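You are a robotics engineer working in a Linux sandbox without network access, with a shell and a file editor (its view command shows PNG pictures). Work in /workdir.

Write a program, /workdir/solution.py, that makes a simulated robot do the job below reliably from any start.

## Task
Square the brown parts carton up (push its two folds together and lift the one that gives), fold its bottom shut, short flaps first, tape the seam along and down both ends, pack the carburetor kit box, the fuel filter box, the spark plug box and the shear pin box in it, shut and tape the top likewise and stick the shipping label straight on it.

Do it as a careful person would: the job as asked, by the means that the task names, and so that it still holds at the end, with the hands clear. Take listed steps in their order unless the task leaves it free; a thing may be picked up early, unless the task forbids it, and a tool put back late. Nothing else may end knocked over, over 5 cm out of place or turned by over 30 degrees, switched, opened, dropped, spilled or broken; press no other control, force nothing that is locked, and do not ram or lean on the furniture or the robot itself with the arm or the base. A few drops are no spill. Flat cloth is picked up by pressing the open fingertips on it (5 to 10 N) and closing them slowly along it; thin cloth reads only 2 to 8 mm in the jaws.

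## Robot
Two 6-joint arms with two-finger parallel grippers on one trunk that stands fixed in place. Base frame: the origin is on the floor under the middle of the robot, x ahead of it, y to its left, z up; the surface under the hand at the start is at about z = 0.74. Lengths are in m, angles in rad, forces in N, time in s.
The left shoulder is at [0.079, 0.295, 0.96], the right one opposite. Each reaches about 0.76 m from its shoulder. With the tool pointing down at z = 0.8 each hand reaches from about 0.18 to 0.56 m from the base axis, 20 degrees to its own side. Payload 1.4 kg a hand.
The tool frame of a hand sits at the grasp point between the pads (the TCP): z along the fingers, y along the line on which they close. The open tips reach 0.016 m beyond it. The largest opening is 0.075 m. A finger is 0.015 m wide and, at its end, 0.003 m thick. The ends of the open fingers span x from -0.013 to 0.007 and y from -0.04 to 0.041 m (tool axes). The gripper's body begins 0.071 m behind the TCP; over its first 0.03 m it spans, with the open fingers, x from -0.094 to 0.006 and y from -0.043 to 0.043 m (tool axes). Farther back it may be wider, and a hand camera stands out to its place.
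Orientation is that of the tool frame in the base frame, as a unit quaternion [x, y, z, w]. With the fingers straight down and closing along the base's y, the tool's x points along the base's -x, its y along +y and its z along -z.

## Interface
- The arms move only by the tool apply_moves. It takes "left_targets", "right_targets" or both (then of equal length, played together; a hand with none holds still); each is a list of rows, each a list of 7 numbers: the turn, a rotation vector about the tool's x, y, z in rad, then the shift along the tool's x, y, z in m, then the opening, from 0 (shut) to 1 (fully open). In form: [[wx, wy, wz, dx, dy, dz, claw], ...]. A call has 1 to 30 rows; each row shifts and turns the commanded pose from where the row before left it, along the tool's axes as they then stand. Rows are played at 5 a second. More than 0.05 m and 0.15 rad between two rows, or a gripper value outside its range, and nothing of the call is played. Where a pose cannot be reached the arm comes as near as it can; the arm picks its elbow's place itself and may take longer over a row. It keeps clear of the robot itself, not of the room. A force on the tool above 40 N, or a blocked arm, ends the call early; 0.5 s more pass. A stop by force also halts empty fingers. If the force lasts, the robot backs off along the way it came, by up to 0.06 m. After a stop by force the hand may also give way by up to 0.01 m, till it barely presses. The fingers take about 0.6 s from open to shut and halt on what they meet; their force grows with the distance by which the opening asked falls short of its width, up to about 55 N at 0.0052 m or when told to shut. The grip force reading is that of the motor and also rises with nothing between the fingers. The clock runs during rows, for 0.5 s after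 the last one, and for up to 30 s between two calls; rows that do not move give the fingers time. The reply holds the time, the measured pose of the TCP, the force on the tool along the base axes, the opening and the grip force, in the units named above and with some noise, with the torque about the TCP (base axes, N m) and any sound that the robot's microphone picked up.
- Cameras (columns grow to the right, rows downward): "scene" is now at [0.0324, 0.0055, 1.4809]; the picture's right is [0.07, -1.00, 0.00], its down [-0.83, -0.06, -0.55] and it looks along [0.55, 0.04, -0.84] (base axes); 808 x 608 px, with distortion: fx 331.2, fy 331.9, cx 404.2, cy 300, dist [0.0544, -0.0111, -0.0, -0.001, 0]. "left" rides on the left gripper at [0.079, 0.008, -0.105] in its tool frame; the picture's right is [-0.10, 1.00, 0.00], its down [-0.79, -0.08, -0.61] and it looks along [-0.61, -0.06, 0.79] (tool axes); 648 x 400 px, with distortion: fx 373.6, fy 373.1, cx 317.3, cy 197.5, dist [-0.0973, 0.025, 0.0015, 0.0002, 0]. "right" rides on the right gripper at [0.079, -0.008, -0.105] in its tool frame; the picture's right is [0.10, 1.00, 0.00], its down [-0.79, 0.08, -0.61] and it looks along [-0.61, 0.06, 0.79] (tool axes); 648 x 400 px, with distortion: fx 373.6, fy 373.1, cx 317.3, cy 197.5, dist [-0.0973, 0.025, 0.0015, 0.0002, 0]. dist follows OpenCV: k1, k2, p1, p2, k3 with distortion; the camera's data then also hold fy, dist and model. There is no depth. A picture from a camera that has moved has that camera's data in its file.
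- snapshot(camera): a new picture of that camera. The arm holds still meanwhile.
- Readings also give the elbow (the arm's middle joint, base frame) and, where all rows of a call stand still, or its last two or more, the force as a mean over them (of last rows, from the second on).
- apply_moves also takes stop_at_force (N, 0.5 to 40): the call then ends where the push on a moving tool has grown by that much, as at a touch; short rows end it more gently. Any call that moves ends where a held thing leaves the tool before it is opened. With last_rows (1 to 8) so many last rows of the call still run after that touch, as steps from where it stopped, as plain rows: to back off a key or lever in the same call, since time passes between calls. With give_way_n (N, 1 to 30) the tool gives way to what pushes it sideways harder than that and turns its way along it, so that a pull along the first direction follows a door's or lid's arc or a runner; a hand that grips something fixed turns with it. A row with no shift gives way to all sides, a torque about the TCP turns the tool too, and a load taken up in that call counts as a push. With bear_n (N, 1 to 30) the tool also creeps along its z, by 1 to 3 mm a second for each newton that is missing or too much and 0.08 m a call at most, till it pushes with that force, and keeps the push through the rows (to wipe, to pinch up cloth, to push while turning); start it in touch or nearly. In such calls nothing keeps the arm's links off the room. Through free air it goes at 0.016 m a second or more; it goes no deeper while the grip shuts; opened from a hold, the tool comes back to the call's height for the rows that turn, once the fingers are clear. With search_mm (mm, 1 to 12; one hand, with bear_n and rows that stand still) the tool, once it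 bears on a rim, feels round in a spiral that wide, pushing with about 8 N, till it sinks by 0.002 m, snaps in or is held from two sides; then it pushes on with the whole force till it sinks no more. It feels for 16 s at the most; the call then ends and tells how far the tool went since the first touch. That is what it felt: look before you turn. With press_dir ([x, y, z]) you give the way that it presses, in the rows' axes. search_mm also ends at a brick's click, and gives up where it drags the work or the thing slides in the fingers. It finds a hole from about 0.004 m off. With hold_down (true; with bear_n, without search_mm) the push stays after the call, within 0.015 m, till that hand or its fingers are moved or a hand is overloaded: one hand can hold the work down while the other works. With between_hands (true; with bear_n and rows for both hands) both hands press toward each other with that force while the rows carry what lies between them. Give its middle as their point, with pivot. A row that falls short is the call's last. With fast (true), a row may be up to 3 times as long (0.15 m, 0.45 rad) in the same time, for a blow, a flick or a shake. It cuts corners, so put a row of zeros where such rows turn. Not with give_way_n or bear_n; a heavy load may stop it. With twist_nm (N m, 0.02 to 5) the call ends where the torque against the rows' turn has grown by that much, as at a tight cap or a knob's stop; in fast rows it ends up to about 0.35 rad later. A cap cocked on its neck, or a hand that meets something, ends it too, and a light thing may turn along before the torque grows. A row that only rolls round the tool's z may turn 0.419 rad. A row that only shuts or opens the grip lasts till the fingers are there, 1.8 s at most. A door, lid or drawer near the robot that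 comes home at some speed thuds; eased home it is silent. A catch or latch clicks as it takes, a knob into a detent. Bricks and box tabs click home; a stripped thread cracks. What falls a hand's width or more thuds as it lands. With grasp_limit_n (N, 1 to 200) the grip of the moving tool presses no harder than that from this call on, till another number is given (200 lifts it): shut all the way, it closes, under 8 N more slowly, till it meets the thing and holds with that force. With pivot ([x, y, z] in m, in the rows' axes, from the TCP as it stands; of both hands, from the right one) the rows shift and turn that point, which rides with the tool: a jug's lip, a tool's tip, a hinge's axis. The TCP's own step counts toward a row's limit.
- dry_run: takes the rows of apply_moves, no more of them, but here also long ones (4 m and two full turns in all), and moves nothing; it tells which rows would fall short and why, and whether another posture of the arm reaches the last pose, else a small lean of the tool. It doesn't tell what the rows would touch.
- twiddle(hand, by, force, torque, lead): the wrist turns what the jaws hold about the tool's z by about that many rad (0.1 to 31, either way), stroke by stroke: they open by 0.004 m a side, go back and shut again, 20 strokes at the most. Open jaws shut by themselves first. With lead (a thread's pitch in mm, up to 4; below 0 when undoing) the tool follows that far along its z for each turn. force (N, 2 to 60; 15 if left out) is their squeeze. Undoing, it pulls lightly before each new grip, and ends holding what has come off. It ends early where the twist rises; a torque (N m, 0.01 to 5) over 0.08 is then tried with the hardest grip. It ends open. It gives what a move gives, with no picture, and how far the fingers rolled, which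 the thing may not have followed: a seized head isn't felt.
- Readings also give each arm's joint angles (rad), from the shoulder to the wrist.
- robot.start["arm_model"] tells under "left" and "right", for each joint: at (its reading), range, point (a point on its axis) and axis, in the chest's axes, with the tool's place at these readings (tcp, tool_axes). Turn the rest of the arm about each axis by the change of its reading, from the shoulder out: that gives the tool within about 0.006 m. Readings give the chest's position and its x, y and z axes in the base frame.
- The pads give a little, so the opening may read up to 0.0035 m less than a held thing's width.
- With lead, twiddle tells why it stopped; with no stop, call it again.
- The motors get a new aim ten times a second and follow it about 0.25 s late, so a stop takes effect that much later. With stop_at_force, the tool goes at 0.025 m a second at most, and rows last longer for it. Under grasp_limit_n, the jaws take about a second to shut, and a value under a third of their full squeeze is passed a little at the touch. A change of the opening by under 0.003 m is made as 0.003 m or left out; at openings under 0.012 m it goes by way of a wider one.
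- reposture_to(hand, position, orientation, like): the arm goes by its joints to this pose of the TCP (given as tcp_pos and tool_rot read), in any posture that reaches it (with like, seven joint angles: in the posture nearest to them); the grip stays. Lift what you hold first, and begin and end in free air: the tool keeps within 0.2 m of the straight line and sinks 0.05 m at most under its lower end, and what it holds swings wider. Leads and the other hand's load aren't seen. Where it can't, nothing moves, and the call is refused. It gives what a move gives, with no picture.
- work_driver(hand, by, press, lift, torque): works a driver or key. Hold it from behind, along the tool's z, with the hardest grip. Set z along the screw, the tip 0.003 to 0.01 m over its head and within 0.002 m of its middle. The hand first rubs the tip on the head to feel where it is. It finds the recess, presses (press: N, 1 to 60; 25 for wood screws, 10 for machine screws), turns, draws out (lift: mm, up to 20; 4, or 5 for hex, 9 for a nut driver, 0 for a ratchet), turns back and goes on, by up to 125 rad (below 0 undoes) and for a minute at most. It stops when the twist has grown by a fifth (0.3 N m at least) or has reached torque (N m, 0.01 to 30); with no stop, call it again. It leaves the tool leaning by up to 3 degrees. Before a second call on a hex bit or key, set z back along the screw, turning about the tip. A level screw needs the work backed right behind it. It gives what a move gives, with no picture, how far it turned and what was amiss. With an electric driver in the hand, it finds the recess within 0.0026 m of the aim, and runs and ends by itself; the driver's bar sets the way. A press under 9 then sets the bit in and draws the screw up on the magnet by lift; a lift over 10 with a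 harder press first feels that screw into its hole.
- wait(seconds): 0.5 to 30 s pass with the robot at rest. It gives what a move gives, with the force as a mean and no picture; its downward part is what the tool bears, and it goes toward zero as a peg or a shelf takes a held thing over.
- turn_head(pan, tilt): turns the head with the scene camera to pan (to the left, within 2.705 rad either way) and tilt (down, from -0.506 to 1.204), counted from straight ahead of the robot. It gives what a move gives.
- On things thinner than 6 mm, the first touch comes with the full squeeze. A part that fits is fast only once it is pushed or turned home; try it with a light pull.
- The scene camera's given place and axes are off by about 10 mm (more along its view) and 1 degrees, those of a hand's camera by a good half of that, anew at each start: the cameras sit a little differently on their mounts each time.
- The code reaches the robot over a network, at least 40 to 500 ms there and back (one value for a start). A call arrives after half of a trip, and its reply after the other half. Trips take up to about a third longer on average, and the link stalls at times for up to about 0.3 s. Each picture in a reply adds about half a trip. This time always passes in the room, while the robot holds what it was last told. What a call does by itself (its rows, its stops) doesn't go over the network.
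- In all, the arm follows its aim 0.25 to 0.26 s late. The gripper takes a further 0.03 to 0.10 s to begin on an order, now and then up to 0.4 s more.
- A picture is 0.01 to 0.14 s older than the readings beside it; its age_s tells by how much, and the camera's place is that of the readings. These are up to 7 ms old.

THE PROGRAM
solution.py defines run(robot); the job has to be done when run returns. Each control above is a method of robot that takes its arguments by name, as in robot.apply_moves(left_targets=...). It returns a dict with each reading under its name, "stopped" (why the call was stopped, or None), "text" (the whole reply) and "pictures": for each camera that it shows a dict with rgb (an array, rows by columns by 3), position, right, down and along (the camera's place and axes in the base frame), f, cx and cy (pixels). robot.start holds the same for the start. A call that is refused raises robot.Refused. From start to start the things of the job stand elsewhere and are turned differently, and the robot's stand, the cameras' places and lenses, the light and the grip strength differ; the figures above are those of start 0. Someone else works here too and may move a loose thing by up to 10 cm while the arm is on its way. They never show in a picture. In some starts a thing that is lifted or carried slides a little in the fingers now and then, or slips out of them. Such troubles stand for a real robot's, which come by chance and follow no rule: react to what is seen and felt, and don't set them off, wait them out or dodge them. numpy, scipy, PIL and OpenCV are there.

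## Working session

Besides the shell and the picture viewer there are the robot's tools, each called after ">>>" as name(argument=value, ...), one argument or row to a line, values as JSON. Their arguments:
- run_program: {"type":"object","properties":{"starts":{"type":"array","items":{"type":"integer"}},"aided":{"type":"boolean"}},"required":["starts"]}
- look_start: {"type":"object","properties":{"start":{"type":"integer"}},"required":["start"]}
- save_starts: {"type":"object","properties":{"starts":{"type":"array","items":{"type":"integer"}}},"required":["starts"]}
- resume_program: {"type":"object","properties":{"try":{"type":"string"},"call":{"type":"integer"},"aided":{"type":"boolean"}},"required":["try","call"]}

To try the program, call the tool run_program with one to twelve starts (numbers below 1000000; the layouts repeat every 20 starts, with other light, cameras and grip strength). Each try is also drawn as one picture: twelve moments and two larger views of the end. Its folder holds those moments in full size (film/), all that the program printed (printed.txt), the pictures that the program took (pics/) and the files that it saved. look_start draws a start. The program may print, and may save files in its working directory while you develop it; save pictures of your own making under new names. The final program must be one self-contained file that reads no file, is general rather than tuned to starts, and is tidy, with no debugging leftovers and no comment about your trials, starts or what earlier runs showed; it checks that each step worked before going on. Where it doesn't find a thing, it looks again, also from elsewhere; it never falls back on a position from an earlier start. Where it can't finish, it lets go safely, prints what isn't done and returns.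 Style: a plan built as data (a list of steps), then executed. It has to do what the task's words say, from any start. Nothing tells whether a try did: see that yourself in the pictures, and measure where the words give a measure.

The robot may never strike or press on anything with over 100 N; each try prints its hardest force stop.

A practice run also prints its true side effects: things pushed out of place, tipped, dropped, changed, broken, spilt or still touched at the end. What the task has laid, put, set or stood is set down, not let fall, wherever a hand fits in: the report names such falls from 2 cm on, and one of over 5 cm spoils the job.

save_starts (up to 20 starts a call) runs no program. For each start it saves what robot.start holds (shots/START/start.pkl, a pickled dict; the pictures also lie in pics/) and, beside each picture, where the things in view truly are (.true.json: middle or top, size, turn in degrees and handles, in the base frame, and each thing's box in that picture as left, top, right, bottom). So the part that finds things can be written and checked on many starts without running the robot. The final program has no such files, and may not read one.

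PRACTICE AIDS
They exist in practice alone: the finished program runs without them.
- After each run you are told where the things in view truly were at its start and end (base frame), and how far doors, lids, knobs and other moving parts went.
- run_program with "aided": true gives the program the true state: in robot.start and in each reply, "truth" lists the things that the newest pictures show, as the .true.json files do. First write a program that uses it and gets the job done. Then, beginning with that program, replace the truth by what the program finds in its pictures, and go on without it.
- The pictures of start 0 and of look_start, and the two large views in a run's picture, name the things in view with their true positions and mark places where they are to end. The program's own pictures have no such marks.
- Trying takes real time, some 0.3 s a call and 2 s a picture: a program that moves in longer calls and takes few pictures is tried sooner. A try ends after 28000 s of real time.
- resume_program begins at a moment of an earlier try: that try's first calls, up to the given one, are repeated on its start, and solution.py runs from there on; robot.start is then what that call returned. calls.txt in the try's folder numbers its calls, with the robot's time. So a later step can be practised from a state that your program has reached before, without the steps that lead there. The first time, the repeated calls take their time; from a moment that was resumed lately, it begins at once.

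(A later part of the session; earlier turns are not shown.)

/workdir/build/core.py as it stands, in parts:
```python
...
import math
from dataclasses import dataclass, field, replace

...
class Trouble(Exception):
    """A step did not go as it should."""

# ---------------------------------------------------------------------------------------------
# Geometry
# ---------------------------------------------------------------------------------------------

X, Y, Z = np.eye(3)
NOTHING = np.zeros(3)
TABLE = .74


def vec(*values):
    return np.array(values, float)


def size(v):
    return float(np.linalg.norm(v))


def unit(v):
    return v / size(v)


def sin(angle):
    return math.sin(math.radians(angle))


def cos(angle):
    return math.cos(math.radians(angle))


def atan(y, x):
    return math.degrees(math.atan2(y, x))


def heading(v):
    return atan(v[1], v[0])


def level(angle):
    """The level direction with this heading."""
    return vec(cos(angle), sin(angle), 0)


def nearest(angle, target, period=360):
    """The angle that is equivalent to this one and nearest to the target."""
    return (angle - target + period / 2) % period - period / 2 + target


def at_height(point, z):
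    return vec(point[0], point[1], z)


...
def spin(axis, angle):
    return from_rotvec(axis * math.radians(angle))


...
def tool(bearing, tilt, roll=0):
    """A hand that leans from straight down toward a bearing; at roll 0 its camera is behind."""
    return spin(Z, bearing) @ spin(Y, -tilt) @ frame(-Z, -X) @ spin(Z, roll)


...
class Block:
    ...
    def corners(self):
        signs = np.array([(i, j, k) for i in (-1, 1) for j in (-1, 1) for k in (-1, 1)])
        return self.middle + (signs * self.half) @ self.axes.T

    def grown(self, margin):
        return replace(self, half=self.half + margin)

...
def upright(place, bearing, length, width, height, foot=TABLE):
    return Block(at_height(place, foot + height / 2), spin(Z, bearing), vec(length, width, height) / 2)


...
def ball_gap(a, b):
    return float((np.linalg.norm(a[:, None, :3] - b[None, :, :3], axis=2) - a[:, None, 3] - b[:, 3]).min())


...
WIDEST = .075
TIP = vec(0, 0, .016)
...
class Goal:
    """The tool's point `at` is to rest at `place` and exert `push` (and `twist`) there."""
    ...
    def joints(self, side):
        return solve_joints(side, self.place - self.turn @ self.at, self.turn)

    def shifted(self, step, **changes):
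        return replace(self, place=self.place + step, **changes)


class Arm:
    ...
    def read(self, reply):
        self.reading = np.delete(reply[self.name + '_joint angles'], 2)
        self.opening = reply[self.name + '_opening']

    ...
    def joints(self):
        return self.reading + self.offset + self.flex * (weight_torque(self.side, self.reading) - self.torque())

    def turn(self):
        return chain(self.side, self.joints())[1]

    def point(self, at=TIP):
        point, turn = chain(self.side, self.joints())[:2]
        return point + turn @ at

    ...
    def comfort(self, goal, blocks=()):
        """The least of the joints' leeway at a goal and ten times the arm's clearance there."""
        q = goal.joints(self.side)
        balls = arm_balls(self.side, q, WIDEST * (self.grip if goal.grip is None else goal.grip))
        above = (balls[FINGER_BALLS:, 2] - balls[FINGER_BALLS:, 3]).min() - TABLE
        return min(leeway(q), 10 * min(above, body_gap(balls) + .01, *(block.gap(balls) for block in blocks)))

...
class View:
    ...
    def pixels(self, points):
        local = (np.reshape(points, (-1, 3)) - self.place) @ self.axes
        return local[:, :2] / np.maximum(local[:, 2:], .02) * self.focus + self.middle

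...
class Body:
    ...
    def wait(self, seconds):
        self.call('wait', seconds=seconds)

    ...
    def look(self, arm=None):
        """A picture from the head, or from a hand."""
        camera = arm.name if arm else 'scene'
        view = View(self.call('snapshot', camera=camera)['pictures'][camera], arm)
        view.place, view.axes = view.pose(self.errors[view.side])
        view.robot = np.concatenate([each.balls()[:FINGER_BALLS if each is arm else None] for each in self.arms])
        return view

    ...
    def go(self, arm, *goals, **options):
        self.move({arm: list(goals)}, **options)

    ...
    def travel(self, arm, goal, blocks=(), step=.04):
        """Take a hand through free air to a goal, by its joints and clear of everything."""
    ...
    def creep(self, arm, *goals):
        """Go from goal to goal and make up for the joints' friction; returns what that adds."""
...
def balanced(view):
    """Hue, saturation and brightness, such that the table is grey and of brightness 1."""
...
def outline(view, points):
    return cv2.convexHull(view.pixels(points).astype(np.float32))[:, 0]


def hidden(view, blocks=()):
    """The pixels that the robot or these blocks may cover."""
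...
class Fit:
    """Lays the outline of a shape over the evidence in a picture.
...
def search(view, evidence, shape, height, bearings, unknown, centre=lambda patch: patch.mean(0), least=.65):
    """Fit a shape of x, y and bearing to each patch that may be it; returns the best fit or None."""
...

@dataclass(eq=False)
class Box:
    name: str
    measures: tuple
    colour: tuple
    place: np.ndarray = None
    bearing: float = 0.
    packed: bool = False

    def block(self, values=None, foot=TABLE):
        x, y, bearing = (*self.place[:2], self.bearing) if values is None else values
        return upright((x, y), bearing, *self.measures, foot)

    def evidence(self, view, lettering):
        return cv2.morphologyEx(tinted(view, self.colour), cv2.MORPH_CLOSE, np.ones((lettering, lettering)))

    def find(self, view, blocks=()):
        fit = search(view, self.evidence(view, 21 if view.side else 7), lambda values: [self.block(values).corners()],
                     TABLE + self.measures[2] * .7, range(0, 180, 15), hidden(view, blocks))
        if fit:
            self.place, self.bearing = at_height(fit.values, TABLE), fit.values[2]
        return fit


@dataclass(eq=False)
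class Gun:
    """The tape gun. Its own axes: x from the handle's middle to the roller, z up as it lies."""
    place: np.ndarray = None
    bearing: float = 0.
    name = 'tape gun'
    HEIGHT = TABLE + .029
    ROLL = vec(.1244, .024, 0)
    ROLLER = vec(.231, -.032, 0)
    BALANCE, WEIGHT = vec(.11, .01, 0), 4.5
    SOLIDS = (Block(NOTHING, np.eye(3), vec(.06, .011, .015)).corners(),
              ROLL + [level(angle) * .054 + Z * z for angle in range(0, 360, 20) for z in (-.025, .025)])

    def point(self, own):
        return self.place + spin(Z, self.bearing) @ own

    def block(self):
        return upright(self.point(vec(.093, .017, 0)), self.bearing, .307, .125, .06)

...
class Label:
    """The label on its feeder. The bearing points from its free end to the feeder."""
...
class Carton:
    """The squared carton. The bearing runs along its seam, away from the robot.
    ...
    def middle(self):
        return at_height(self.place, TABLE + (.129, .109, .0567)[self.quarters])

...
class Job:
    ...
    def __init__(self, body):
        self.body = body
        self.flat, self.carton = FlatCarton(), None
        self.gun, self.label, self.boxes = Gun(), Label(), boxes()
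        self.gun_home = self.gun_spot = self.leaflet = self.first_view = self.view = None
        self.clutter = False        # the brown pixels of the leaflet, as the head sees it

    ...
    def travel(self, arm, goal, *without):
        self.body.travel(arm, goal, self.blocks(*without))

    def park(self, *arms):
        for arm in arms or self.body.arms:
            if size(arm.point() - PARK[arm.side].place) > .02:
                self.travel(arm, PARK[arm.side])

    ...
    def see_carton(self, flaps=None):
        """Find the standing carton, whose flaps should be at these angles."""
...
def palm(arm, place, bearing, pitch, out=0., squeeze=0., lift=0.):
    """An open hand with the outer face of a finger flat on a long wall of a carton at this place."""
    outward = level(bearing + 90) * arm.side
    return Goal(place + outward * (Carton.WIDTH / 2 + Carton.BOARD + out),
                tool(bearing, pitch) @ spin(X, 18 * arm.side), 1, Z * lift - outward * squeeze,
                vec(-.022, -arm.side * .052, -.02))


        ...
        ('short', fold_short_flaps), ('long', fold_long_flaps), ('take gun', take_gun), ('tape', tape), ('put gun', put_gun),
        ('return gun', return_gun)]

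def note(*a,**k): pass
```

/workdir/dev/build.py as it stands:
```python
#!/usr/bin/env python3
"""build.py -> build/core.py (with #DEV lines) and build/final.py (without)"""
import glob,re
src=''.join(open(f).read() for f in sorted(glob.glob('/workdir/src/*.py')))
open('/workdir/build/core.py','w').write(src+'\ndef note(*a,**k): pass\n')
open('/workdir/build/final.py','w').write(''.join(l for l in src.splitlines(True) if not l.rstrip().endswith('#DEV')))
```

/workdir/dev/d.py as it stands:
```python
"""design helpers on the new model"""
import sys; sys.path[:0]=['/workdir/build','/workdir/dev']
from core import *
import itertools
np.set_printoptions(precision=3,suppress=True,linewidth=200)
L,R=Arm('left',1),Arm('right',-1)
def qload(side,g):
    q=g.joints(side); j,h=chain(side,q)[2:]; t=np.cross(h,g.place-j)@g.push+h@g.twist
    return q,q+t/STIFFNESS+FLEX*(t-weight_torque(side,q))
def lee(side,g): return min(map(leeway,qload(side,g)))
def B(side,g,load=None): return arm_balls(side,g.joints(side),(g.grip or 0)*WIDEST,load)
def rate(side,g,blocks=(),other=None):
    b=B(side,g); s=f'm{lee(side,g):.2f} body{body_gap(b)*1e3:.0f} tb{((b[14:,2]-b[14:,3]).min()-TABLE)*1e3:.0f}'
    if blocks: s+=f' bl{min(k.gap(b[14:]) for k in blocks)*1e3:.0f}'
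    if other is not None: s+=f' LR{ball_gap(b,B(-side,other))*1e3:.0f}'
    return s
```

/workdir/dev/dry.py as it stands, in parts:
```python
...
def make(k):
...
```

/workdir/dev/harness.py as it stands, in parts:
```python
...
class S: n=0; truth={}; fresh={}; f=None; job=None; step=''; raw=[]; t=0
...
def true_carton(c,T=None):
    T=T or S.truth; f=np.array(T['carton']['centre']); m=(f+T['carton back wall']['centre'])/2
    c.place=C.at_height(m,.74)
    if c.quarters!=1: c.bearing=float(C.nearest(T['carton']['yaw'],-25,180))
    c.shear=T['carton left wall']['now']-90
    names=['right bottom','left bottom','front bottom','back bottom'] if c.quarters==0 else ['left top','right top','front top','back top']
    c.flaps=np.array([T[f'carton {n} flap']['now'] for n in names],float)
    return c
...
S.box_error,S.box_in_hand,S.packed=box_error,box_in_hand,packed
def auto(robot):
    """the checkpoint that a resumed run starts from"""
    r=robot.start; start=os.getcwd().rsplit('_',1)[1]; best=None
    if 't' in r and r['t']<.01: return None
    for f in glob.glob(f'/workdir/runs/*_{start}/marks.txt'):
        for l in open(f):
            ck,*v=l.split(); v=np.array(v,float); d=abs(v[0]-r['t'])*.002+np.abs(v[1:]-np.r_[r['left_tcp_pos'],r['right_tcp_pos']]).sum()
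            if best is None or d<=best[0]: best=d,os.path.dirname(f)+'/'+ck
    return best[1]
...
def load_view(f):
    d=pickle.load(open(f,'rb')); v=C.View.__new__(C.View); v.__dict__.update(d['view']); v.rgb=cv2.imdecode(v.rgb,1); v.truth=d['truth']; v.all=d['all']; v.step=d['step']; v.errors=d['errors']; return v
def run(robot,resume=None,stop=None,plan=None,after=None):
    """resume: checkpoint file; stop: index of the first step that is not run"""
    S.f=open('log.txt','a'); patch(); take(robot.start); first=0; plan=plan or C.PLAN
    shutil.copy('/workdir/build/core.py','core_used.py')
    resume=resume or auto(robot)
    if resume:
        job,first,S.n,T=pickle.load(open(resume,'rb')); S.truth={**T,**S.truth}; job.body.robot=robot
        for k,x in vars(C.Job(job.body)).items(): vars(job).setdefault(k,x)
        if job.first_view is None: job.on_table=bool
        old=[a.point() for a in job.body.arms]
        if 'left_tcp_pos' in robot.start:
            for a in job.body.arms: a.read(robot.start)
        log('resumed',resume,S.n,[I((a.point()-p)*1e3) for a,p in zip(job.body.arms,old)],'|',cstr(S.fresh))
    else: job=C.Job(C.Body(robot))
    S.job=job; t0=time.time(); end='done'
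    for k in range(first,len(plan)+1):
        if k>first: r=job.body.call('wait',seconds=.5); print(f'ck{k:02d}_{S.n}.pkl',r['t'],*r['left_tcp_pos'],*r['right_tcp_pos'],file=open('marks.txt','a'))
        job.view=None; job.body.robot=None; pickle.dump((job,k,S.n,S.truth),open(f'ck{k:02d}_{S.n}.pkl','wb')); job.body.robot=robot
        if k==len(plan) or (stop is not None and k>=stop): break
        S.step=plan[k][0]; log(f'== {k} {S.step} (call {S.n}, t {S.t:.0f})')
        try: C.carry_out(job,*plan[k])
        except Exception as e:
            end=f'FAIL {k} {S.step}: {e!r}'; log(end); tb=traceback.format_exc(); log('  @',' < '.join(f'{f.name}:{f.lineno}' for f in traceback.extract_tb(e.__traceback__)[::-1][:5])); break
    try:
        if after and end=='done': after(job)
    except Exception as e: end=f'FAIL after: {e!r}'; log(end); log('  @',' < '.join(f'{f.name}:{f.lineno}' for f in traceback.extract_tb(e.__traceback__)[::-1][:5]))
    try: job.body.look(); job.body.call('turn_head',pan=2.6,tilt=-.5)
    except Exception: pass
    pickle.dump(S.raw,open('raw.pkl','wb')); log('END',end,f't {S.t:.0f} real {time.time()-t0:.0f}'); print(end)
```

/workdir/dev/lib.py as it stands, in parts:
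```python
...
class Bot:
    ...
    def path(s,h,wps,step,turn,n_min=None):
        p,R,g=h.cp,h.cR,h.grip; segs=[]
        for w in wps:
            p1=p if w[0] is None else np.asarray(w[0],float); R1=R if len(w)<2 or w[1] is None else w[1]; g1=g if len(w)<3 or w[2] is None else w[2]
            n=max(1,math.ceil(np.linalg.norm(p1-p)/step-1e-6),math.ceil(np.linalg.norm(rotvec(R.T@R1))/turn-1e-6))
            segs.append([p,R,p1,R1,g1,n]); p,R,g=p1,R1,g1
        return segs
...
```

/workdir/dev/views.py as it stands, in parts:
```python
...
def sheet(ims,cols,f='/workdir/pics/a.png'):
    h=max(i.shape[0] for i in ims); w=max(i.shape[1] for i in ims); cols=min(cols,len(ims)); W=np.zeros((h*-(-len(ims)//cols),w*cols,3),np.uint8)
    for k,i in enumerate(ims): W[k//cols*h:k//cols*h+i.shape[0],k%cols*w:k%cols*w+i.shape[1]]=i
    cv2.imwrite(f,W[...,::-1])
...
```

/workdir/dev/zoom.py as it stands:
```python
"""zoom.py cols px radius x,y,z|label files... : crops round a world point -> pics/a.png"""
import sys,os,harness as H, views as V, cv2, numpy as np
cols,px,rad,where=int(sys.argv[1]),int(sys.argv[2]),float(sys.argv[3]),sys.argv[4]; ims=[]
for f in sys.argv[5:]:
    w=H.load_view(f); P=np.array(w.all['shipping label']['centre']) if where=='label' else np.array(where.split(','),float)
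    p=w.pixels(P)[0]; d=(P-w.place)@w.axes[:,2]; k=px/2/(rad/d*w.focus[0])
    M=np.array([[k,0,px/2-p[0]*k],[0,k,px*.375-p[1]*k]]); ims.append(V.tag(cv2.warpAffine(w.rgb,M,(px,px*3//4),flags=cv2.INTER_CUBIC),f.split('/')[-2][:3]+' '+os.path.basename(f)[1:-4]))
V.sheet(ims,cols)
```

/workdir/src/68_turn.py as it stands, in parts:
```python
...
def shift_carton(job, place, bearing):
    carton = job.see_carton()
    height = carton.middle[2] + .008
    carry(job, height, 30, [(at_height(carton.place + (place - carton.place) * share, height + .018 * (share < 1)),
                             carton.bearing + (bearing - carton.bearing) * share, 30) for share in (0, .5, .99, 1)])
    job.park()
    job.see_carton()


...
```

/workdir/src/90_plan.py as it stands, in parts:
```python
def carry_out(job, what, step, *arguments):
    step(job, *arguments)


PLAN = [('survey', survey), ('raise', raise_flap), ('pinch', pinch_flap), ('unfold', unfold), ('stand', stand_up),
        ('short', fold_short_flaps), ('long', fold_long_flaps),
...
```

View /workdir/pics/a.png

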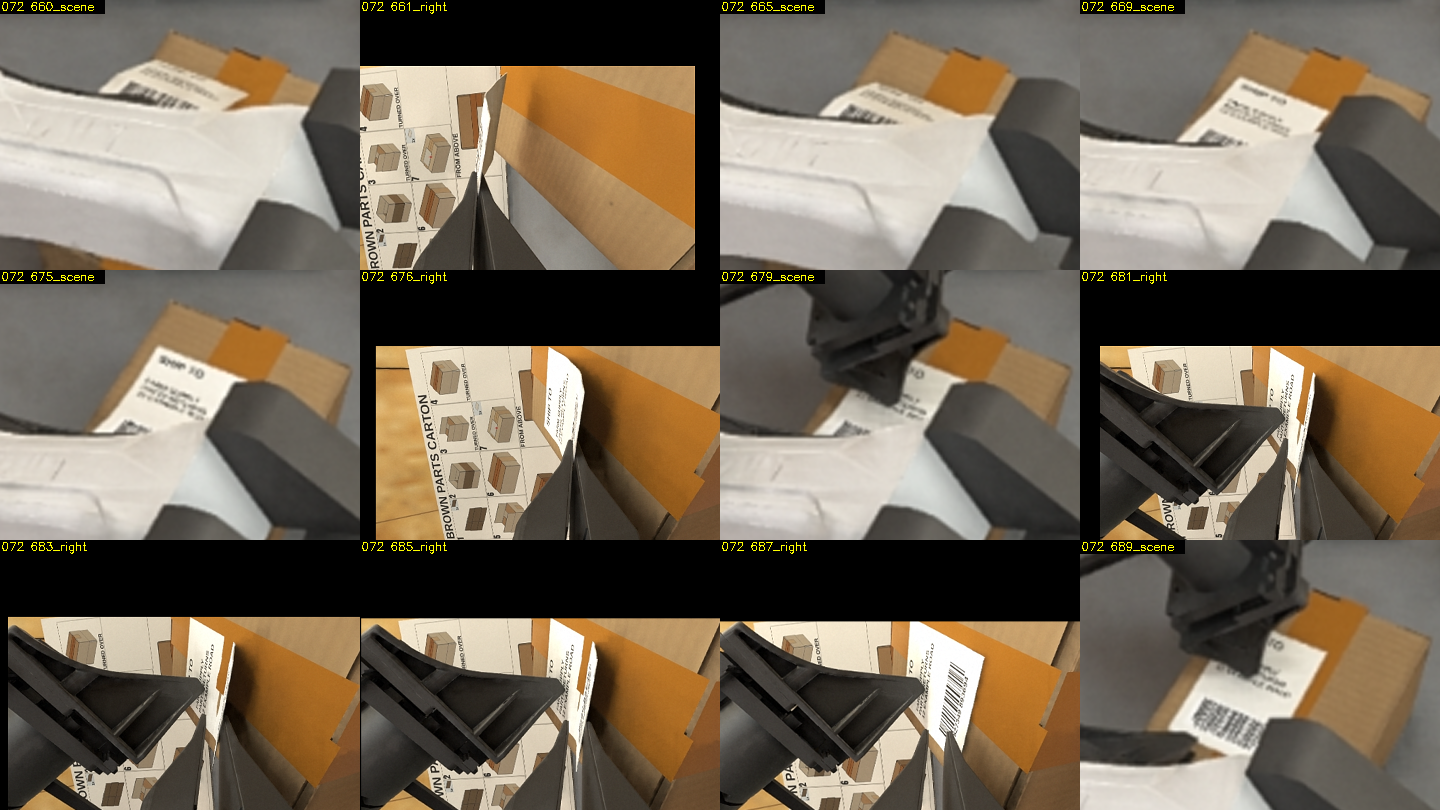

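```bash
cd /workdir; cat > /tmp/a.py <<'E'
import dry
from d import *
LAB={0:(.621,-.263,15),2:(.666,-.315,-5),3:(.514,-.214,-15),6:(.223,-.471,-57),7:(.706,-.412,21),8:(.6,-.305,0),10:(.565,-.389,10),12:(.392,-.353,-1),14:(.518,-.277,11),17:(.501,-.236,-6),18:(.698,-.182,-20)}
def grip(place,b,beta,tilt,roll):
    tip=place+spin(Z,b)@vec(-.057+.016,0,0)
    return Goal(tip,tool(b+beta,tilt,roll),.3)
car=Carton(vec(.44,.05,.74),5,np.full(4,90.),2)
for k,(x,y,b) in LAB.items():
    job=dry.make(k); lab=Label(vec(x,y,.815),b); bl=[job.gun.block().grown(-.008),car.block()]
    out=[]
    for beta in (0,-20,20):
      out.append(f'b{beta}: '+' '.join(f'{min(R.comfort(grip(lab.place+Z*dz-level(b)*back,b,beta,tilt,-90),bl) for dz,back in((0,0),(0,.03),(.06,.02))):5.2f}' for tilt in (25,32,40,50,60,70)))
    print(f'{k:2}',' | '.join(out))
for c,cb in (((.44,.05),0),((.44,.05),10),((.44,.02),10)):
  car=Carton(vec(*c,.74),cb,np.full(4,90.),2)
  for side in (1,-1):
    r=Goal(car.point(-.041,.03*side,.005),tool(cb,66,-90),0); r2=r.shifted(-car.along*.05+Z*.02)
    out=[]
    for b in (-50,-70,-90):
        g=Goal(car.point(.035,.03*side,0),tool(cb+b,38,0),.4,-6*Z); out.append(f'{b} '+rate(1,g,(),r)+f' {ball_gap(B(1,g),B(-1,r2))*1e3:.0f}')
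    print(c,cb,side,rate(-1,r,[car.block()]),rate(-1,r2),'|',' | '.join(out))
E
dev/py /tmp/a.py
```

```text
 0 b0:  0.34  0.34  0.35  0.37  0.36  0.24 | b-20:  0.49  0.49  0.48  0.47  0.47  0.33 | b20: -0.05 -0.05 -0.03  0.01  0.08  0.13
 2 b0:  0.51  0.51  0.50  0.49  0.48  0.44 | b-20:  0.56  0.56  0.55  0.54  0.52  0.51 | b20:  0.27  0.28  0.29  0.31  0.34  0.28
 3 b0:  0.61  0.57  0.50  0.43  0.40  0.38 | b-20:  0.59  0.49  0.39  0.28  0.22  0.01 | b20:  0.74  0.73  0.64  0.49  0.38  0.06
 6 b0:  0.08  0.04 -0.04 -0.12 -0.20 -0.23 | b-20:  0.20  0.17  0.14  0.10  0.04  0.03 | b20: -0.02 -0.04 -0.12 -0.38 -1.57 -2.04
 7 b0: -0.08 -0.07 -0.05 -0.00  0.08  0.19 | b-20:  0.30  0.31  0.32  0.34  0.37  0.40 | b20: -0.49 -0.49 -0.48 -0.45 -0.37 -0.22
 8 b0:  0.57  0.57  0.57  0.56  0.55  0.20 | b-20:  0.73  0.74  0.76  0.76  0.75  0.42 | b20:  0.19  0.20  0.21  0.23  0.28  0.22
10 b0:  0.15  0.15  0.13  0.11  0.09  0.04 | b-20:  0.17  0.15  0.13  0.10  0.09  0.04 | b20: -0.27 -0.28 -0.28 -0.24 -0.17 -0.04
12 b0:  0.30  0.17  0.03 -0.14 -0.87 -1.57 | b-20:  0.38  0.27  0.14 -0.00 -0.10 -0.73 | b20: -0.00 -0.03 -0.06 -0.08 -0.18 -0.85
14 b0:  0.43  0.43  0.43  0.34  0.23 -0.18 | b-20:  0.81  0.73  0.59  0.45  0.34  0.02 | b20:  0.01  0.01  0.01  0.04  0.10  0.03
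17 b0:  0.75  0.73  0.60  0.46  0.36  0.11 | b-20:  0.74  0.75  0.72  0.64  0.60  0.50 | b20:  0.53  0.53  0.47  0.31  0.21 -0.21
18 b0: -0.25 -0.07  0.30  0.18  0.12  0.07 | b-20: -0.58 -0.45 -0.31 -0.16  0.12 -0.12 | b20:  0.28  0.48  0.46  0.41  0.39  0.39
(0.44, 0.05) 0 1 m0.52 body78 tb116 bl18 m0.46 body71 tb136 | -50 m1.18 body205 tb147 LR20 62 | -70 m1.03 body234 tb147 LR42 70 | -90 m0.73 body235 tb147 LR45 61
(0.44, 0.05) 0 -1 m0.56 body78 tb116 bl18 m0.49 body71 tb136 | -50 m1.20 body205 tb147 LR20 62 | -70 m1.04 body230 tb147 LR42 79 | -90 m0.76 body232 tb147 LR45 89
(0.44, 0.05) 10 1 m0.66 body72 tb116 bl18 m0.58 body64 tb136 | -50 m1.11 body181 tb147 LR20 62 | -70 m1.14 body220 tb147 LR42 79 | -90 m0.90 body235 tb147 LR45 89
(0.44, 0.05) 10 -1 m0.73 body78 tb116 bl18 m0.64 body72 tb136 | -50 m1.23 body191 tb147 LR20 62 | -70 m1.13 body230 tb147 LR42 79 | -90 m0.90 body232 tb147 LR45 89
(0.44, 0.02) 10 1 m0.68 body72 tb116 bl18 m0.60 body64 tb136 | -50 m1.17 body181 tb147 LR20 62 | -70 m1.16 body220 tb147 LR42 79 | -90 m0.92 body233 tb147 LR45 89
(0.44, 0.02) 10 -1 m0.74 body78 tb116 bl18 m0.64 body72 tb136 | -50 m1.20 body191 tb147 LR20 62 | -70 m1.11 body226 tb147 LR42 79 | -90 m0.90 body229 tb147 LR45 89
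```

```bash
cd /workdir; cat > /tmp/a.py <<'E'
import harness as H, views as V
from core import *
v=H.load_view('/workdir/runs/071_start8/v634_right.pkl')
_,s,b=cv2.split(balanced(v)); white=np.minimum((b-1.35)/.25,(.25-s)/.05).clip(-1,1); white=cv2.morphologyEx(white,cv2.MORPH_CLOSE,np.ones((21,21)))
L=Label(vec(.588,-.291,.815),0)
f=Fit(v,white,lambda x:[L.block(x).corners()],[(.588,-.291,0)],(.008,.008,8),hidden(v)); print(f.values,f.cover,f.spill,f.seen)
p=v.pixels(L.place)[0].astype(int); print(b[p[1]-3:p[1]+3,p[0]-30:p[0]+30].max(), s[p[1],p[0]])
im=v.rgb.copy(); cv2.polylines(im,[outline(v,L.block(f.values).corners()).astype(int)],True,(255,0,0)); cv2.polylines(im,[outline(v,L.block().corners()).astype(int)],True,(0,255,0))
V.sheet([im,np.dstack([(white*127+128).astype(np.uint8)]*2+[hidden(v).astype(np.uint8)*255])],2)
E
dev/py /tmp/a.py
```

```text
[ 0.587 -0.296 -0.05 ] 0.9598621416528228 0.1715352608978667 0.9734464375061771
2.1694915 0.095853366
```

View /workdir/pics/a.png

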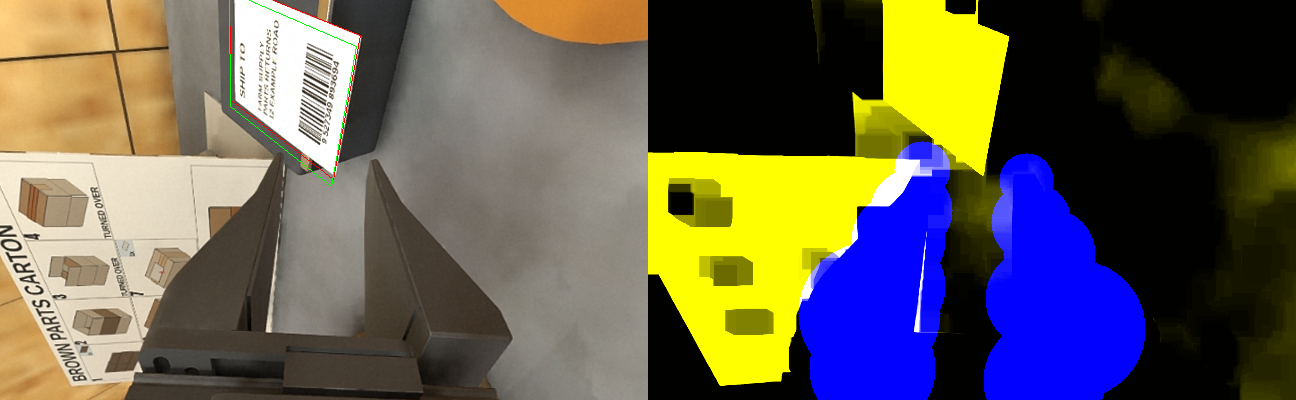

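```bash
cd /workdir; python3 - <<'E'
p='src/50_things.py'; s=open(p).read()
old=s[s.index("@dataclass(eq=False)\nclass Label:"):s.index("@dataclass(eq=False)\nclass FlatCarton:")]
new='''@dataclass(eq=False)
class Label:
    """The label, lying level. The bearing points away from the end that overhangs its feeder."""
    place: np.ndarray = None
    bearing: float = 0.
    height: float = TABLE + .075
    name = 'shipping label'
    LENGTH, WIDTH = .114, .076

    def shape(self, values):
        return [upright(values, values[2], self.LENGTH, self.WIDTH, 0, self.height).corners()]

    def feeder(self):
        return upright(self.place + level(self.bearing) * .026, self.bearing, .125, .125, .075)

    @staticmethod
    def evidence(view):
        _, saturation, brightness = cv2.split(balanced(view))
        white = np.minimum((brightness - 1.35) / .25, (.25 - saturation) / .05).clip(-1, 1)
        return cv2.morphologyEx(white, cv2.MORPH_CLOSE, np.ones((21, 21) if view.side else (7, 7)))

    def find(self, view, blocks=()):
        fit = search(view, self.evidence(view), self.shape, self.height, range(0, 180, 15), hidden(view, blocks))
        if fit:
            self.place = at_height(fit.values, self.height)
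            self.bearing = nearest(fit.values[2], heading(self.place) / 2, 180)
        return fit

    def refine(self, view):
        """Fit it again, near where it is thought to be."""
        fit = Fit(view, self.evidence(view), self.shape, [(*self.place[:2], self.bearing)], (.008, .008, 5), hidden(view))
        self.place, self.bearing = at_height(fit.values, self.height), fit.values[2]
        return fit


'''
s=s.replace(old,new); open(p,'w').write(s)
open('src/72_label.py','w').write('''# ---------------------------------------------------------------------------------------------
# The label
# ---------------------------------------------------------------------------------------------

LABELLING_PLACE, LABELLING_BEARING = vec(.44, .04, TABLE), 10
LABEL_ASIDE = .031      # the label goes on the left half of the top, as the leaflet shows


@dataclass
class LabelGrip:
    """A pinch on the label's end: the hand's bearing against the label, and the fingertips' place."""
    skew: float
    depth: float = .016
    aside: float = 0.
    droop: float = 14.

    def goal(self, place, bearing, pitch, gap=0.):
        """The label's pinched end, pitched down, has its centre line at this place."""
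        axes = spin(Z, bearing) @ spin(Y, pitch)
        return Goal(place + axes[:, 1] * self.aside, axes @ tool(self.skew, 90, -90), gap / WIDEST)

    def shape(self, tip, turn):
        """The strips of the label, as it hangs from the fingers."""
        axes = turn @ tool(self.skew, 90, -90).T
        free, side = Label.LENGTH - self.depth, axes[:, 1] * Label.WIDTH / 2
        steps = [-self.depth * X, *(spin(Y, share * self.droop) @ X * free / 3 for share in (.6, 1, 1.15))]
        line = tip - axes[:, 1] * self.aside + np.r_[[steps[0], NOTHING], np.cumsum(steps[1:], 0)] @ axes.T
        return [np.array([a - side, a + side, b + side, b - side]) for a, b in zip(line, line[1:])]


def under_label(label, skew, tilt, along, up, gap):
    """The hand with its lower fingertip so far in from the label's free edge, and so far above it."""
    return Goal(label.place + level(label.bearing) * (along - Label.LENGTH / 2) + Z * up,
                tool(label.bearing + skew, tilt, -90), gap / WIDEST, at=vec(0, gap / 2, TIP[2]))


def take_label(job):
    """Pinch the label's overhanging end by its faces and peel it off the feeder."""
    body, label, right = job.body, job.label, job.body.right
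    job.find(label)
    blocks = [block.grown(-.008) for block in job.blocks(label)[:-1]]

    def merit(grip):
        ease = min(right.comfort(under_label(label, *grip, along, up, .034), blocks)
                   for along, up in ((.016, -.013), (-.02, -.013), (-.02, .06)))
        return min(ease, .2) - .003 * abs(grip[0]) - .002 * abs(grip[1] - 50)

    skew, tilt = max(((skew, tilt) for skew in (0, -10, -20, 10, 20) for tilt in (32, 40, 50, 60, 70)), key=merit)
    skew, tilt = getattr(DEV, 'label_grip', (skew, tilt))  #DEV
    job.travel(right, under_label(label, skew, tilt, -.04, .03, .034).shifted(level(label.bearing - 90) * .02))
    body.wait(.5)
    seen = replace(label)
    fit = seen.refine(body.look(right))
    note('label', skew, tilt, seen.place - label.place, seen.bearing - label.bearing, round(fit.quality * 100))  #DEV
    if fit.quality < .5 or size(seen.place - label.place) > .02:
        raise Trouble('the label is not where it was')
    label.place = seen.place
    below = .004 + .011 * cos(tilt) / sin(tilt)
    trim = body.creep(right, *[under_label(label, skew, tilt, along, up, .034) for along, up in (
        (-.025, -.005), (-.012, -below), (0, -below), (.008, -below), (.015, -below))])
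    body.look(right)  #DEV
    body.go(right, *[under_label(label, skew, tilt, .015, up, gap).shifted(trim) for up, gap in (
        (-.6 * below, .026), (-.003, .018), (0, .01), (.002, 0), (.002, 0), (.002, 0))], grasp_limit_n=200)
    body.look(right)  #DEV
    body.go(right, *[under_label(label, skew, tilt, along, up, 0) for along, up in (
        (.012, .018), (0, .035), (-.02, .06), (-.03, .1))], step=.008)
    body.go(right, right.ease(under_label(label, skew, 65, -.02, .15, 0)))
    job.label_grip = LabelGrip(skew)


def see_label_grip(job):
    """How the label truly sits in the fingers."""
    right, view = job.body.right, job.body.look()
    fit = Fit(view, Label.evidence(view), lambda values: LabelGrip(*values).shape(right.point(), right.turn()),
              [replace(job.label_grip, skew=job.label_grip.skew + turn).values() for turn in (-12, 0, 12)],
              (4, .004, .004, 4), hidden(view))
    note('held', fit.values[[0, 3]], fit.values[1:3], round(fit.quality * 100), round(fit.seen * 100), DEV.label(job))  #DEV
    if fit.quality < .6:
        raise Trouble('the label is not in the fingers')
    job.label_grip = LabelGrip(*fit.values)


def lay_label(job):
    """Lay the label's free end on the carton, pin it there, and draw the fingers from the other end."""
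    body, carton = job.body, job.carton
    left, right = body.arms

    def held(up, pitch, gap=0., back=0.):
        free = Label.LENGTH - job.label_grip.depth
        along = Label.LENGTH / 2 - math.sqrt(free ** 2 - min(up, .045) ** 2) - back
        return job.label_grip.goal(carton.point(along, LABEL_ASIDE, up - .003), carton.bearing, pitch, gap)

    job.travel(right, held(.12, 15))
    for _ in range(2):
        body.go(right, held(.065, 8))
        body.wait(.5)
        see_label_grip(job)
    trim = body.creep(right, *[held(up, pitch) for up, pitch in ((.058, 12), (.05, 18), (.035, 24))])
    body.go(right, *[held(up, 24).shifted(at_height(trim, 0)) for up in (.025, .015, .007)], step=.006)
    body.look()  #DEV
    pin = Goal(carton.point(.035, LABEL_ASIDE, -.003), tool(carton.bearing - 80, 38), .35)
    job.travel(left, pin.shifted(Z * .05))
    body.go(left, pin.shifted(Z * .01), replace(pin, push=-6 * Z), step=.01)
    body.go(right, *[held(up, 24, .01, back) for up, back in (
        (.011, 0), (.011, 0), (.011, 0), (.012, .01), (.015, .025), (.02, .04))], step=.006)
    body.look(right)  #DEV
    body.go(right, held(.06, 30, .01, .04).shifted(-carton.across * .06))
    body.go(left, pin, pin.shifted(Z * .04))
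    job.park(right)
    note('laid', DEV.label(job))  #DEV


def press_label(job):
    """Press the label on, strip by strip, and check that it lies straight on the top."""
    body, carton, left = job.body, job.carton, job.body.left
    spots = [Goal(carton.point(along, LABEL_ASIDE, -.003), tool(carton.bearing - 10, 30), grip)
             for grip, way in ((.75, 1), (.25, -1)) for along in np.linspace(.046, -.046, 6) * way]
    job.travel(left, spots[0].shifted(Z * .04))
    for spot in spots:
        body.go(left, spot.shifted(Z * .012), spot, *[replace(spot, push=-7 * Z)] * 3, spot, spot.shifted(Z * .015),
                step=.015)
    body.go(left, spots[-1].shifted(Z * .05))
    job.park()
    job.see_carton()
    stuck = Label(carton.point(0, LABEL_ASIDE, 0), carton.bearing, carton.point(0, 0, -.003)[2])
    fit = stuck.refine(job.view)
    along, across, _ = np.abs((stuck.place - carton.place) @ spin(Z, carton.bearing))
    note('stuck', float(along), float(across), float(stuck.bearing - carton.bearing), round(fit.quality * 100), DEV.label(job))  #DEV
    if fit.quality < .7 or along > .045 or across > .043 or abs(stuck.bearing - carton.bearing) > 8:
        raise Trouble('the label does not lie straight on the top')


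''')
s=open('src/72_label.py').read()
s=s.replace("[replace(job.label_grip, skew=job.label_grip.skew + turn).values() for turn in (-12, 0, 12)]","[np.add(astuple(job.label_grip), (turn, 0, 0, 0)) for turn in (-12, 0, 12)]")
open('src/72_label.py','w').write(s)
p='src/10_geometry.py'; s=open(p).read(); s=s.replace("import dataclass, field, replace","import astuple, dataclass, field, replace"); open(p,'w').write(s)
p='src/60_job.py'; s=open(p).read(); s=s.replace("self.gun_home = self.gun_spot = self.leaflet = self.first_view = self.view = None","self.gun_home = self.gun_spot = self.label_grip = self.leaflet = self.first_view = self.view = None"); open(p,'w').write(s)
p='src/90_plan.py'; s=open(p).read(); s=s.replace("('return gun', return_gun)]","('return gun', return_gun), ('shift', shift_carton, LABELLING_PLACE, LABELLING_BEARING),\n        ('take label', take_label), ('lay label', lay_label), ('press label', press_label)]"); open(p,'w').write(s)
p='dev/harness.py'; s=open(p).read()
s=s.replace("def auto(robot):","""def label(job):
    t=S.truth['shipping label']; c=true_carton(C.replace(job.carton))
    return 'true',(np.array(t['centre'])-c.point(0,0,0))@C.spin(C.Z,c.bearing),round(C.nearest(t['yaw']+90-c.bearing,0,180)),t.get('tilt'),'' if 'shipping label' in S.fresh else 'stale'
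S.label=label
def auto(robot):""")
s=s.replace("        if job.first_view is None:","        vars(job.label).setdefault('height',.815)\n        if job.first_view is None:")
open(p,'w').write(s)
E
python3 dev/build.py; dev/py <<'E'
from core import *
print(tool(0,50,-90).round(2))
E
cat > solution.py <<'E'
import sys; sys.path.insert(0,'/workdir/dev')
import harness
harness.S.label_grip=(-20,32)
def run(robot): harness.run(robot)
E
```

```text
[[-0.   -0.64  0.77]
 [-1.    0.    0.  ]
 [-0.   -0.77 -0.64]]
```

>>> resume_program(
  try="070_start8",
  call=628,
  aided=true,
)

```text
start 8: the program ran to its end; ended at 995 s after 6 calls; force stops 1, the hardest at 40 N; side effects: none; picture: runs/073_start8/film.png
truly, at the start (base frame, m): brown parts carton middle [0.43, 0.015, 0.742], turned -90.0 degrees; carburetor kit box middle [0.516, 0.378, 0.757], turned -5.0 degrees; brown parts carton inside top [0.383, 0.015, 0.818], turned -90.0 degrees; fuel filter box middle [0.53, 0.284, 0.761], turned -42.0 degrees; spark plug box middle [0.313, 0.286, 0.753], turned 172.0 degrees; shear pin box middle [0.327, 0.404, 0.755], turned -26.0 degrees; shipping label middle [0.6, -0.305, 0.815], turned -90.0 degrees; brown parts carton back bottom flap middle [0.339, -0.135, 0.751], turned to 0.0 degrees (shut 90.0, open 0.0); brown parts carton front bottom flap middle [0.339, 0.015, 0.742], turned to 0.0 degrees (shut 90.0, open 0.0); brown parts carton left bottom flap middle [0.343, 0.045, 0.748], turned to 0.0 degrees (shut 90.0, open 0.0); brown parts carton back wall middle [0.43, -0.135, 0.751], turned to 178.0 degrees (shut 90.0, open 0.0); brown parts carton left wall middle [0.43, 0.045, 0.748], turned to 2.0 degrees (shut 90.0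, open 0.0); brown parts carton left top flap middle [0.517, 0.045, 0.748], turned to 0.0 degrees (shut 90.0, open 0.0); brown parts carton back top flap middle [0.521, -0.135, 0.751], turned to 0.0 degrees (shut 90.0, open 0.0); brown parts carton front top flap middle [0.521, 0.015, 0.742], turned to 0.0 degrees (shut 90.0, open 0.0)
truly, at the end (base frame, m): brown parts carton back wall middle [0.388, -0.112, 0.795], turned to 92.1 degrees (shut 90.0, open 0.0); brown parts carton back bottom flap middle [0.407, -0.078, 0.742], turned to 90.0 degrees (shut 90.0, open 0.0); brown parts carton back top flap middle [0.407, -0.078, 0.848], turned to 90.3 degrees (shut 90.0, open 0.0); red tape gun middle [0.437, -0.427, 0.769], turned 5.0 degrees; carton leaflet middle [0.779, 0.03, 0.873], turned -90.0 degrees; label feeder middle [0.626, -0.305, 0.777], turned -90.0 degrees
truly, parts that move: brown parts carton back bottom flap turns from 90 (shut) to 0 (open) degrees: 0 at the start, 0 to 90 on the way, 90 at the end; brown parts carton front bottom flap turns from 90 (shut) to 0 (open) degrees: 0 at the start, 0 to 0 on the way, 0 at the end; brown parts carton left bottom flap turns from 90 (shut) to 0 (open) degrees: 0 at the start, 0 to 0 on the way, 0 at the end; brown parts carton back wall turns from 90 (shut) to 0 (open) degrees: 178 at the start, 92.1 to 178 on the way, 92.1 at the end; brown parts carton left wall turns from 90 (shut) to 0 (open) degrees: 2 at the start, 2 to 87.9 on the way, 87.9 at the end; brown parts carton left top flap turns from 90 (shut) to 0 (open) degrees: 0 at the start, 0 to 90 on the way, 90 at the end; brown parts carton back top flap turns from 90 (shut) to 0 (open) degrees: 0 at the start, 0 to 90.3 on the way, 90.3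 at the end; brown parts carton front top flap turns from 90 (shut) to 0 (open) degrees: 0 at the start, 0 to 90.3 on the way, 90.3 at the end
FAIL 26 shift: Trouble('a move ended early (stopped in row 2 (right hand): the force on the tool passed its limit at 40 N (the readings are from after the stop); the commanded pose is now the measured one)')
```

```bash
cd /workdir; dev/lg 073 26 29 210 | grep -E ">|==|FAIL|@|END" | grep -v miss | cut -c1-210; dev/py dev/zoom.py 4 360 .13 label $(ls runs/073_start8/v*.pkl | sort | tail -11)
```

```text
== 26 shift (call 628, t 983)
#629 look scene >carton [412,-35] -27.7 454m [88.9,89.6,97.6,90.4] 97 (err [-10,8] 1 true 90,90,90,90)
FAIL 26 shift: Trouble('a move ended early (stopped in row 2 (right hand): the force on the tool passed its limit at 40 N (the readings are from after the stop); the commanded pose is now the measured one)')
@ play:584 < move:601 < hands:1663 < carry:1670 < shift_carton:1692
END FAIL 26 shift: Trouble('a move ended early (stopped in row 2 (right hand): the force on the tool passed its limit at 40 N (the readings are from after the stop); the commanded pose is now the measured one)'
```

View /workdir/pics/a.png

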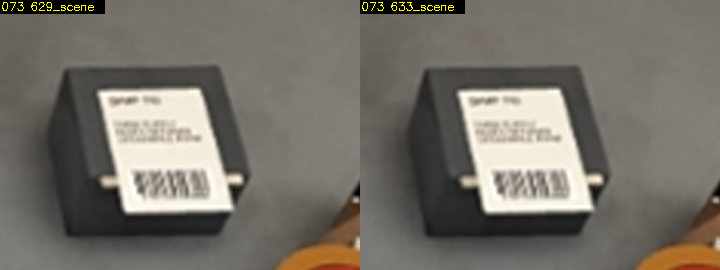

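```bash
cd /workdir; cat runs/073_start8/log.txt | cut -c1-200 | head -8;  dev/lg 067 14 14 130; dev/py <<'E'
from d import *
car=Carton(vec(.412,-.035,.74),-27.7,np.full(4,90.),2)
for side,a in ((1,L),(-1,R)):
  for out,dz in ((.05,.02),(.03,0),(0,0)):
    g=palm(a,at_height(car.place,car.middle[2]+.008+dz),car.bearing,30,out); b=B(side,g); print(side,out,rate(side,g),'low',((b[:,2]-b[:,3]).min()-.74).round(3),g.joints(side))
E
```

```text
resumed /workdir/runs/070_start8/ck26_628.pkl 628 ['0,0,0', '0,0,0'] | C[457,25,795]y-29t90
== 26 shift (call 628, t 983)
#629 look scene | C[457,25,795]y-29t90
    carton [412,-35] -27.7 454m [88.9,89.6,97.6,90.4] 97 (err [-10,8] 1 true 90,90,90,90)
#630 L 493,115,774 e-1,5,3 o75   | C[422,-44,795]y-29t90 btf90 ftf90 ltf90 lw88 rtf90
#631 R 342,-187,771 e2,-1,1 o75   | C[422,-44,795]y-29t90 btf90 ftf90 ltf90 lw88 rtf90
#632 L 489,99,759 e3,6,9 o75 R 341,-177,753 e-8,-8,3 o75 stopped in row 2 (right hand): the force on the tool passed its limit at 40 N (the reading  | C[422,-44,795]y-29t90 btf90 ftf90 ltf90 lw88 rtf9
FAIL 26 shift: Trouble('a move ended early (stopped in row 2 (right hand): the force on the tool passed its limit at 40 N (the readings are from after the stop); the commanded pose is now the measured
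### 067_start8
== 14 back (call 305, t 499)
#306 look scene
#307 L 420,159,775 e2,0,4 o75 | lbf0
#308 R 428,-176,775 e3,-2,4 o75
#309 L 415,143,752 e-3,3,1 o75 R 423,-158,752 e-1,-3,2 o75
#310 L 415,111,753 e-5,31,-13 o74 R 424,-120,755 e0,-25,-7 o74 | C[415,-13,795]y2t90
#311 look scene >span 156m
#312 L 412,111,761 e-8,32,-24 o74 R 422,-121,764 e-3,-27,-18 o74 | C[412,-14,803]y2t90 >span 156m
#313 L 451,89,768 e11,31,-10 o74 R 389,-135,768 e-13,-30,-23 o74 | C[415,-26,808]y-15t90 >span 155m
#314 L 484,58,770 e28,30,-2 o74 R 356,-136,770 e-23,-31,-28 o74 | C[416,-37,810]y-33t91
#315 look scene | lbf90
#316 L 486,56,753 e31,28,6 o74 R 357,-137,754 e-21,-32,-18 o74 | C[418,-38,795]y-33t90
#317 L 498,77,753 e-1,0,2 o75 R 343,-153,756 e11,10,6 o75 | C[414,-38,795]y-33t90
#318 L 512,99,767 e-2,2,-3 o75 R 320,-183,769 e3,2,-1 o75
#319 L 265,502,1032 e5,2,2 o75
#320 R 255,-498,1025 e-4,2,-5 o75
#321 look scene
#323 look scene
END done t 530 real 292
1 0.05 m1.12 body211 tb79 low 0.018 [ 0.274  0.735  1.698  0.256  1.158 -0.198]
1 0.03 m1.14 body202 tb59 low -0.002 [ 0.319  0.768  1.738  0.165  1.178 -0.154]
1 0 m1.17 body188 tb59 low -0.002 [ 0.389  0.755  1.769  0.123  1.21  -0.088]
-1 0.05 m0.35 body16 tb79 low 0.018 [ 0.392  0.147  2.7   -0.288  1.739  0.74 ]
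-1 0.03 m0.40 body26 tb59 low -0.002 [ 0.444  0.293  2.65  -0.375  1.767  0.785]
-1 0 m0.51 body40 tb59 low -0.002 [ 0.512  0.351  2.544 -0.315  1.803  0.843]
```

```bash
cd /workdir; sed -i 's/height = carton.middle\[2\] + .008/height = max(carton.middle[2] + .008, TABLE + .082)/' src/68_turn.py; python3 dev/build.py
```

```text
(no output)
```

>>> resume_program(
  try="070_start8",
  call=628,
  aided=true,
)

```text
start 8: the program ran to its end; ended at 1108 s after 71 calls; force stops 0; side effects: none; picture: runs/074_start8/film.png
truly, at the start (base frame, m): brown parts carton middle [0.43, 0.015, 0.742], turned -90.0 degrees; carburetor kit box middle [0.516, 0.378, 0.757], turned -5.0 degrees; brown parts carton inside top [0.383, 0.015, 0.818], turned -90.0 degrees; fuel filter box middle [0.53, 0.284, 0.761], turned -42.0 degrees; spark plug box middle [0.313, 0.286, 0.753], turned 172.0 degrees; shear pin box middle [0.327, 0.404, 0.755], turned -26.0 degrees; shipping label middle [0.6, -0.305, 0.815], turned -90.0 degrees; brown parts carton back bottom flap middle [0.339, -0.135, 0.751], turned to 0.0 degrees (shut 90.0, open 0.0); brown parts carton front bottom flap middle [0.339, 0.015, 0.742], turned to 0.0 degrees (shut 90.0, open 0.0); brown parts carton left bottom flap middle [0.343, 0.045, 0.748], turned to 0.0 degrees (shut 90.0, open 0.0); brown parts carton back wall middle [0.43, -0.135, 0.751], turned to 178.0 degrees (shut 90.0, open 0.0); brown parts carton left wall middle [0.43, 0.045, 0.748], turned to 2.0 degrees (shut 90.0, open 0.0); brown parts carton left top flap middle [0.517, 0.045, 0.748], turned to 0.0 degrees (shut 90.0, open 0.0); brown parts carton back top flap middle [0.521, -0.135, 0.751], turned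 to 0.0 degrees (shut 90.0, open 0.0); brown parts carton front top flap middle [0.521, 0.015, 0.742], turned to 0.0 degrees (shut 90.0, open 0.0)
truly, at the end (base frame, m): red tape gun middle [0.437, -0.427, 0.769], turned 5.0 degrees
truly, parts that move: brown parts carton back bottom flap turns from 90 (shut) to 0 (open) degrees: 0 at the start, 0 to 0 on the way, 0 at the end; brown parts carton front bottom flap turns from 90 (shut) to 0 (open) degrees: 0 at the start, 0 to 0 on the way, 0 at the end; brown parts carton left bottom flap turns from 90 (shut) to 0 (open) degrees: 0 at the start, 0 to 0 on the way, 0 at the end; brown parts carton back wall turns from 90 (shut) to 0 (open) degrees: 178 at the start, 92.1 to 178 on the way, 92.1 at the end; brown parts carton left wall turns from 90 (shut) to 0 (open) degrees: 2 at the start, 2 to 87.9 on the way, 87.9 at the end; brown parts carton left top flap turns from 90 (shut) to 0 (open) degrees: 0 at the start, 0 to 90 on the way, 89.9 at the end; brown parts carton back top flap turns from 90 (shut) to 0 (open) degrees: 0 at the start, 0 to 90.3 on the way, 90.2 at the end; brown parts carton front top flap turns from 90 (shut) to 0 (open) degrees: 0 at the start, 0 to 90.3 on the way, 90.2 at the end
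done
```

```bash
cd /workdir; dev/lg 074 26 29 230 | grep -E ">|==|FAIL|@|END" | grep -v miss | cut -c1-230; dev/py dev/zoom.py 4 360 .13 label $(ls runs/074_start8/v*.pkl | sort | tail -10)
```

```text
== 26 shift (call 628, t 983)
#629 look scene >carton [412,-35] -27.7 454m [88.9,89.6,97.6,90.4] 97 (err [-10,8] 1 true 90,90,90,90)
#634 look scene >span 157m
#635 L 457,67,769 e9,28,-21 o74 R 359,-144,775 e-29,-34,-38 o74 | C[416,-43,796]y-26t89 >span 155m
#636 L 434,114,773 e-7,27,-23 o74 R 408,-117,780 e-17,-34,-26 o74 | C[429,-8,800]y-8t88 >span 155m
#644 look scene >carton [441,39] 10.9 1.5 [89.2,89.8,98.2,95.3] 97 (err [-10,8] 1 true 90,90,90,90)
== 27 take label (call 645, t 1011)
#646 look scene >find shipping label ([588,-291,815] 469m 94 100)
#649 look right >label -20 32 [1,-4,0] -112m 94
== 28 lay label (call 660, t 1029)
#664 look scene >held [-15.3,15.5] [4,0] 101 89 (true [19,27,52] -4 25 )
#667 look scene >held [-15.2,15.6] [5,1] 100 89 (true [5,28,41] 0 25 )
#679 R 257,-502,1026 e-3,-1,-4 o75 >laid (true [-2,34,-3] 1 0 )
== 29 press label (call 680, t 1060)
#696 look scene >carton [441,39] 10.6 849m [88.4,70.5,96.2,96.4] 97 (err [-10,8] 1 true 90,90,90,90) >stuck 5m 34m 1.2 98 (true [-2,33,-3] 1 0 )
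END done t 1108 real 166
```

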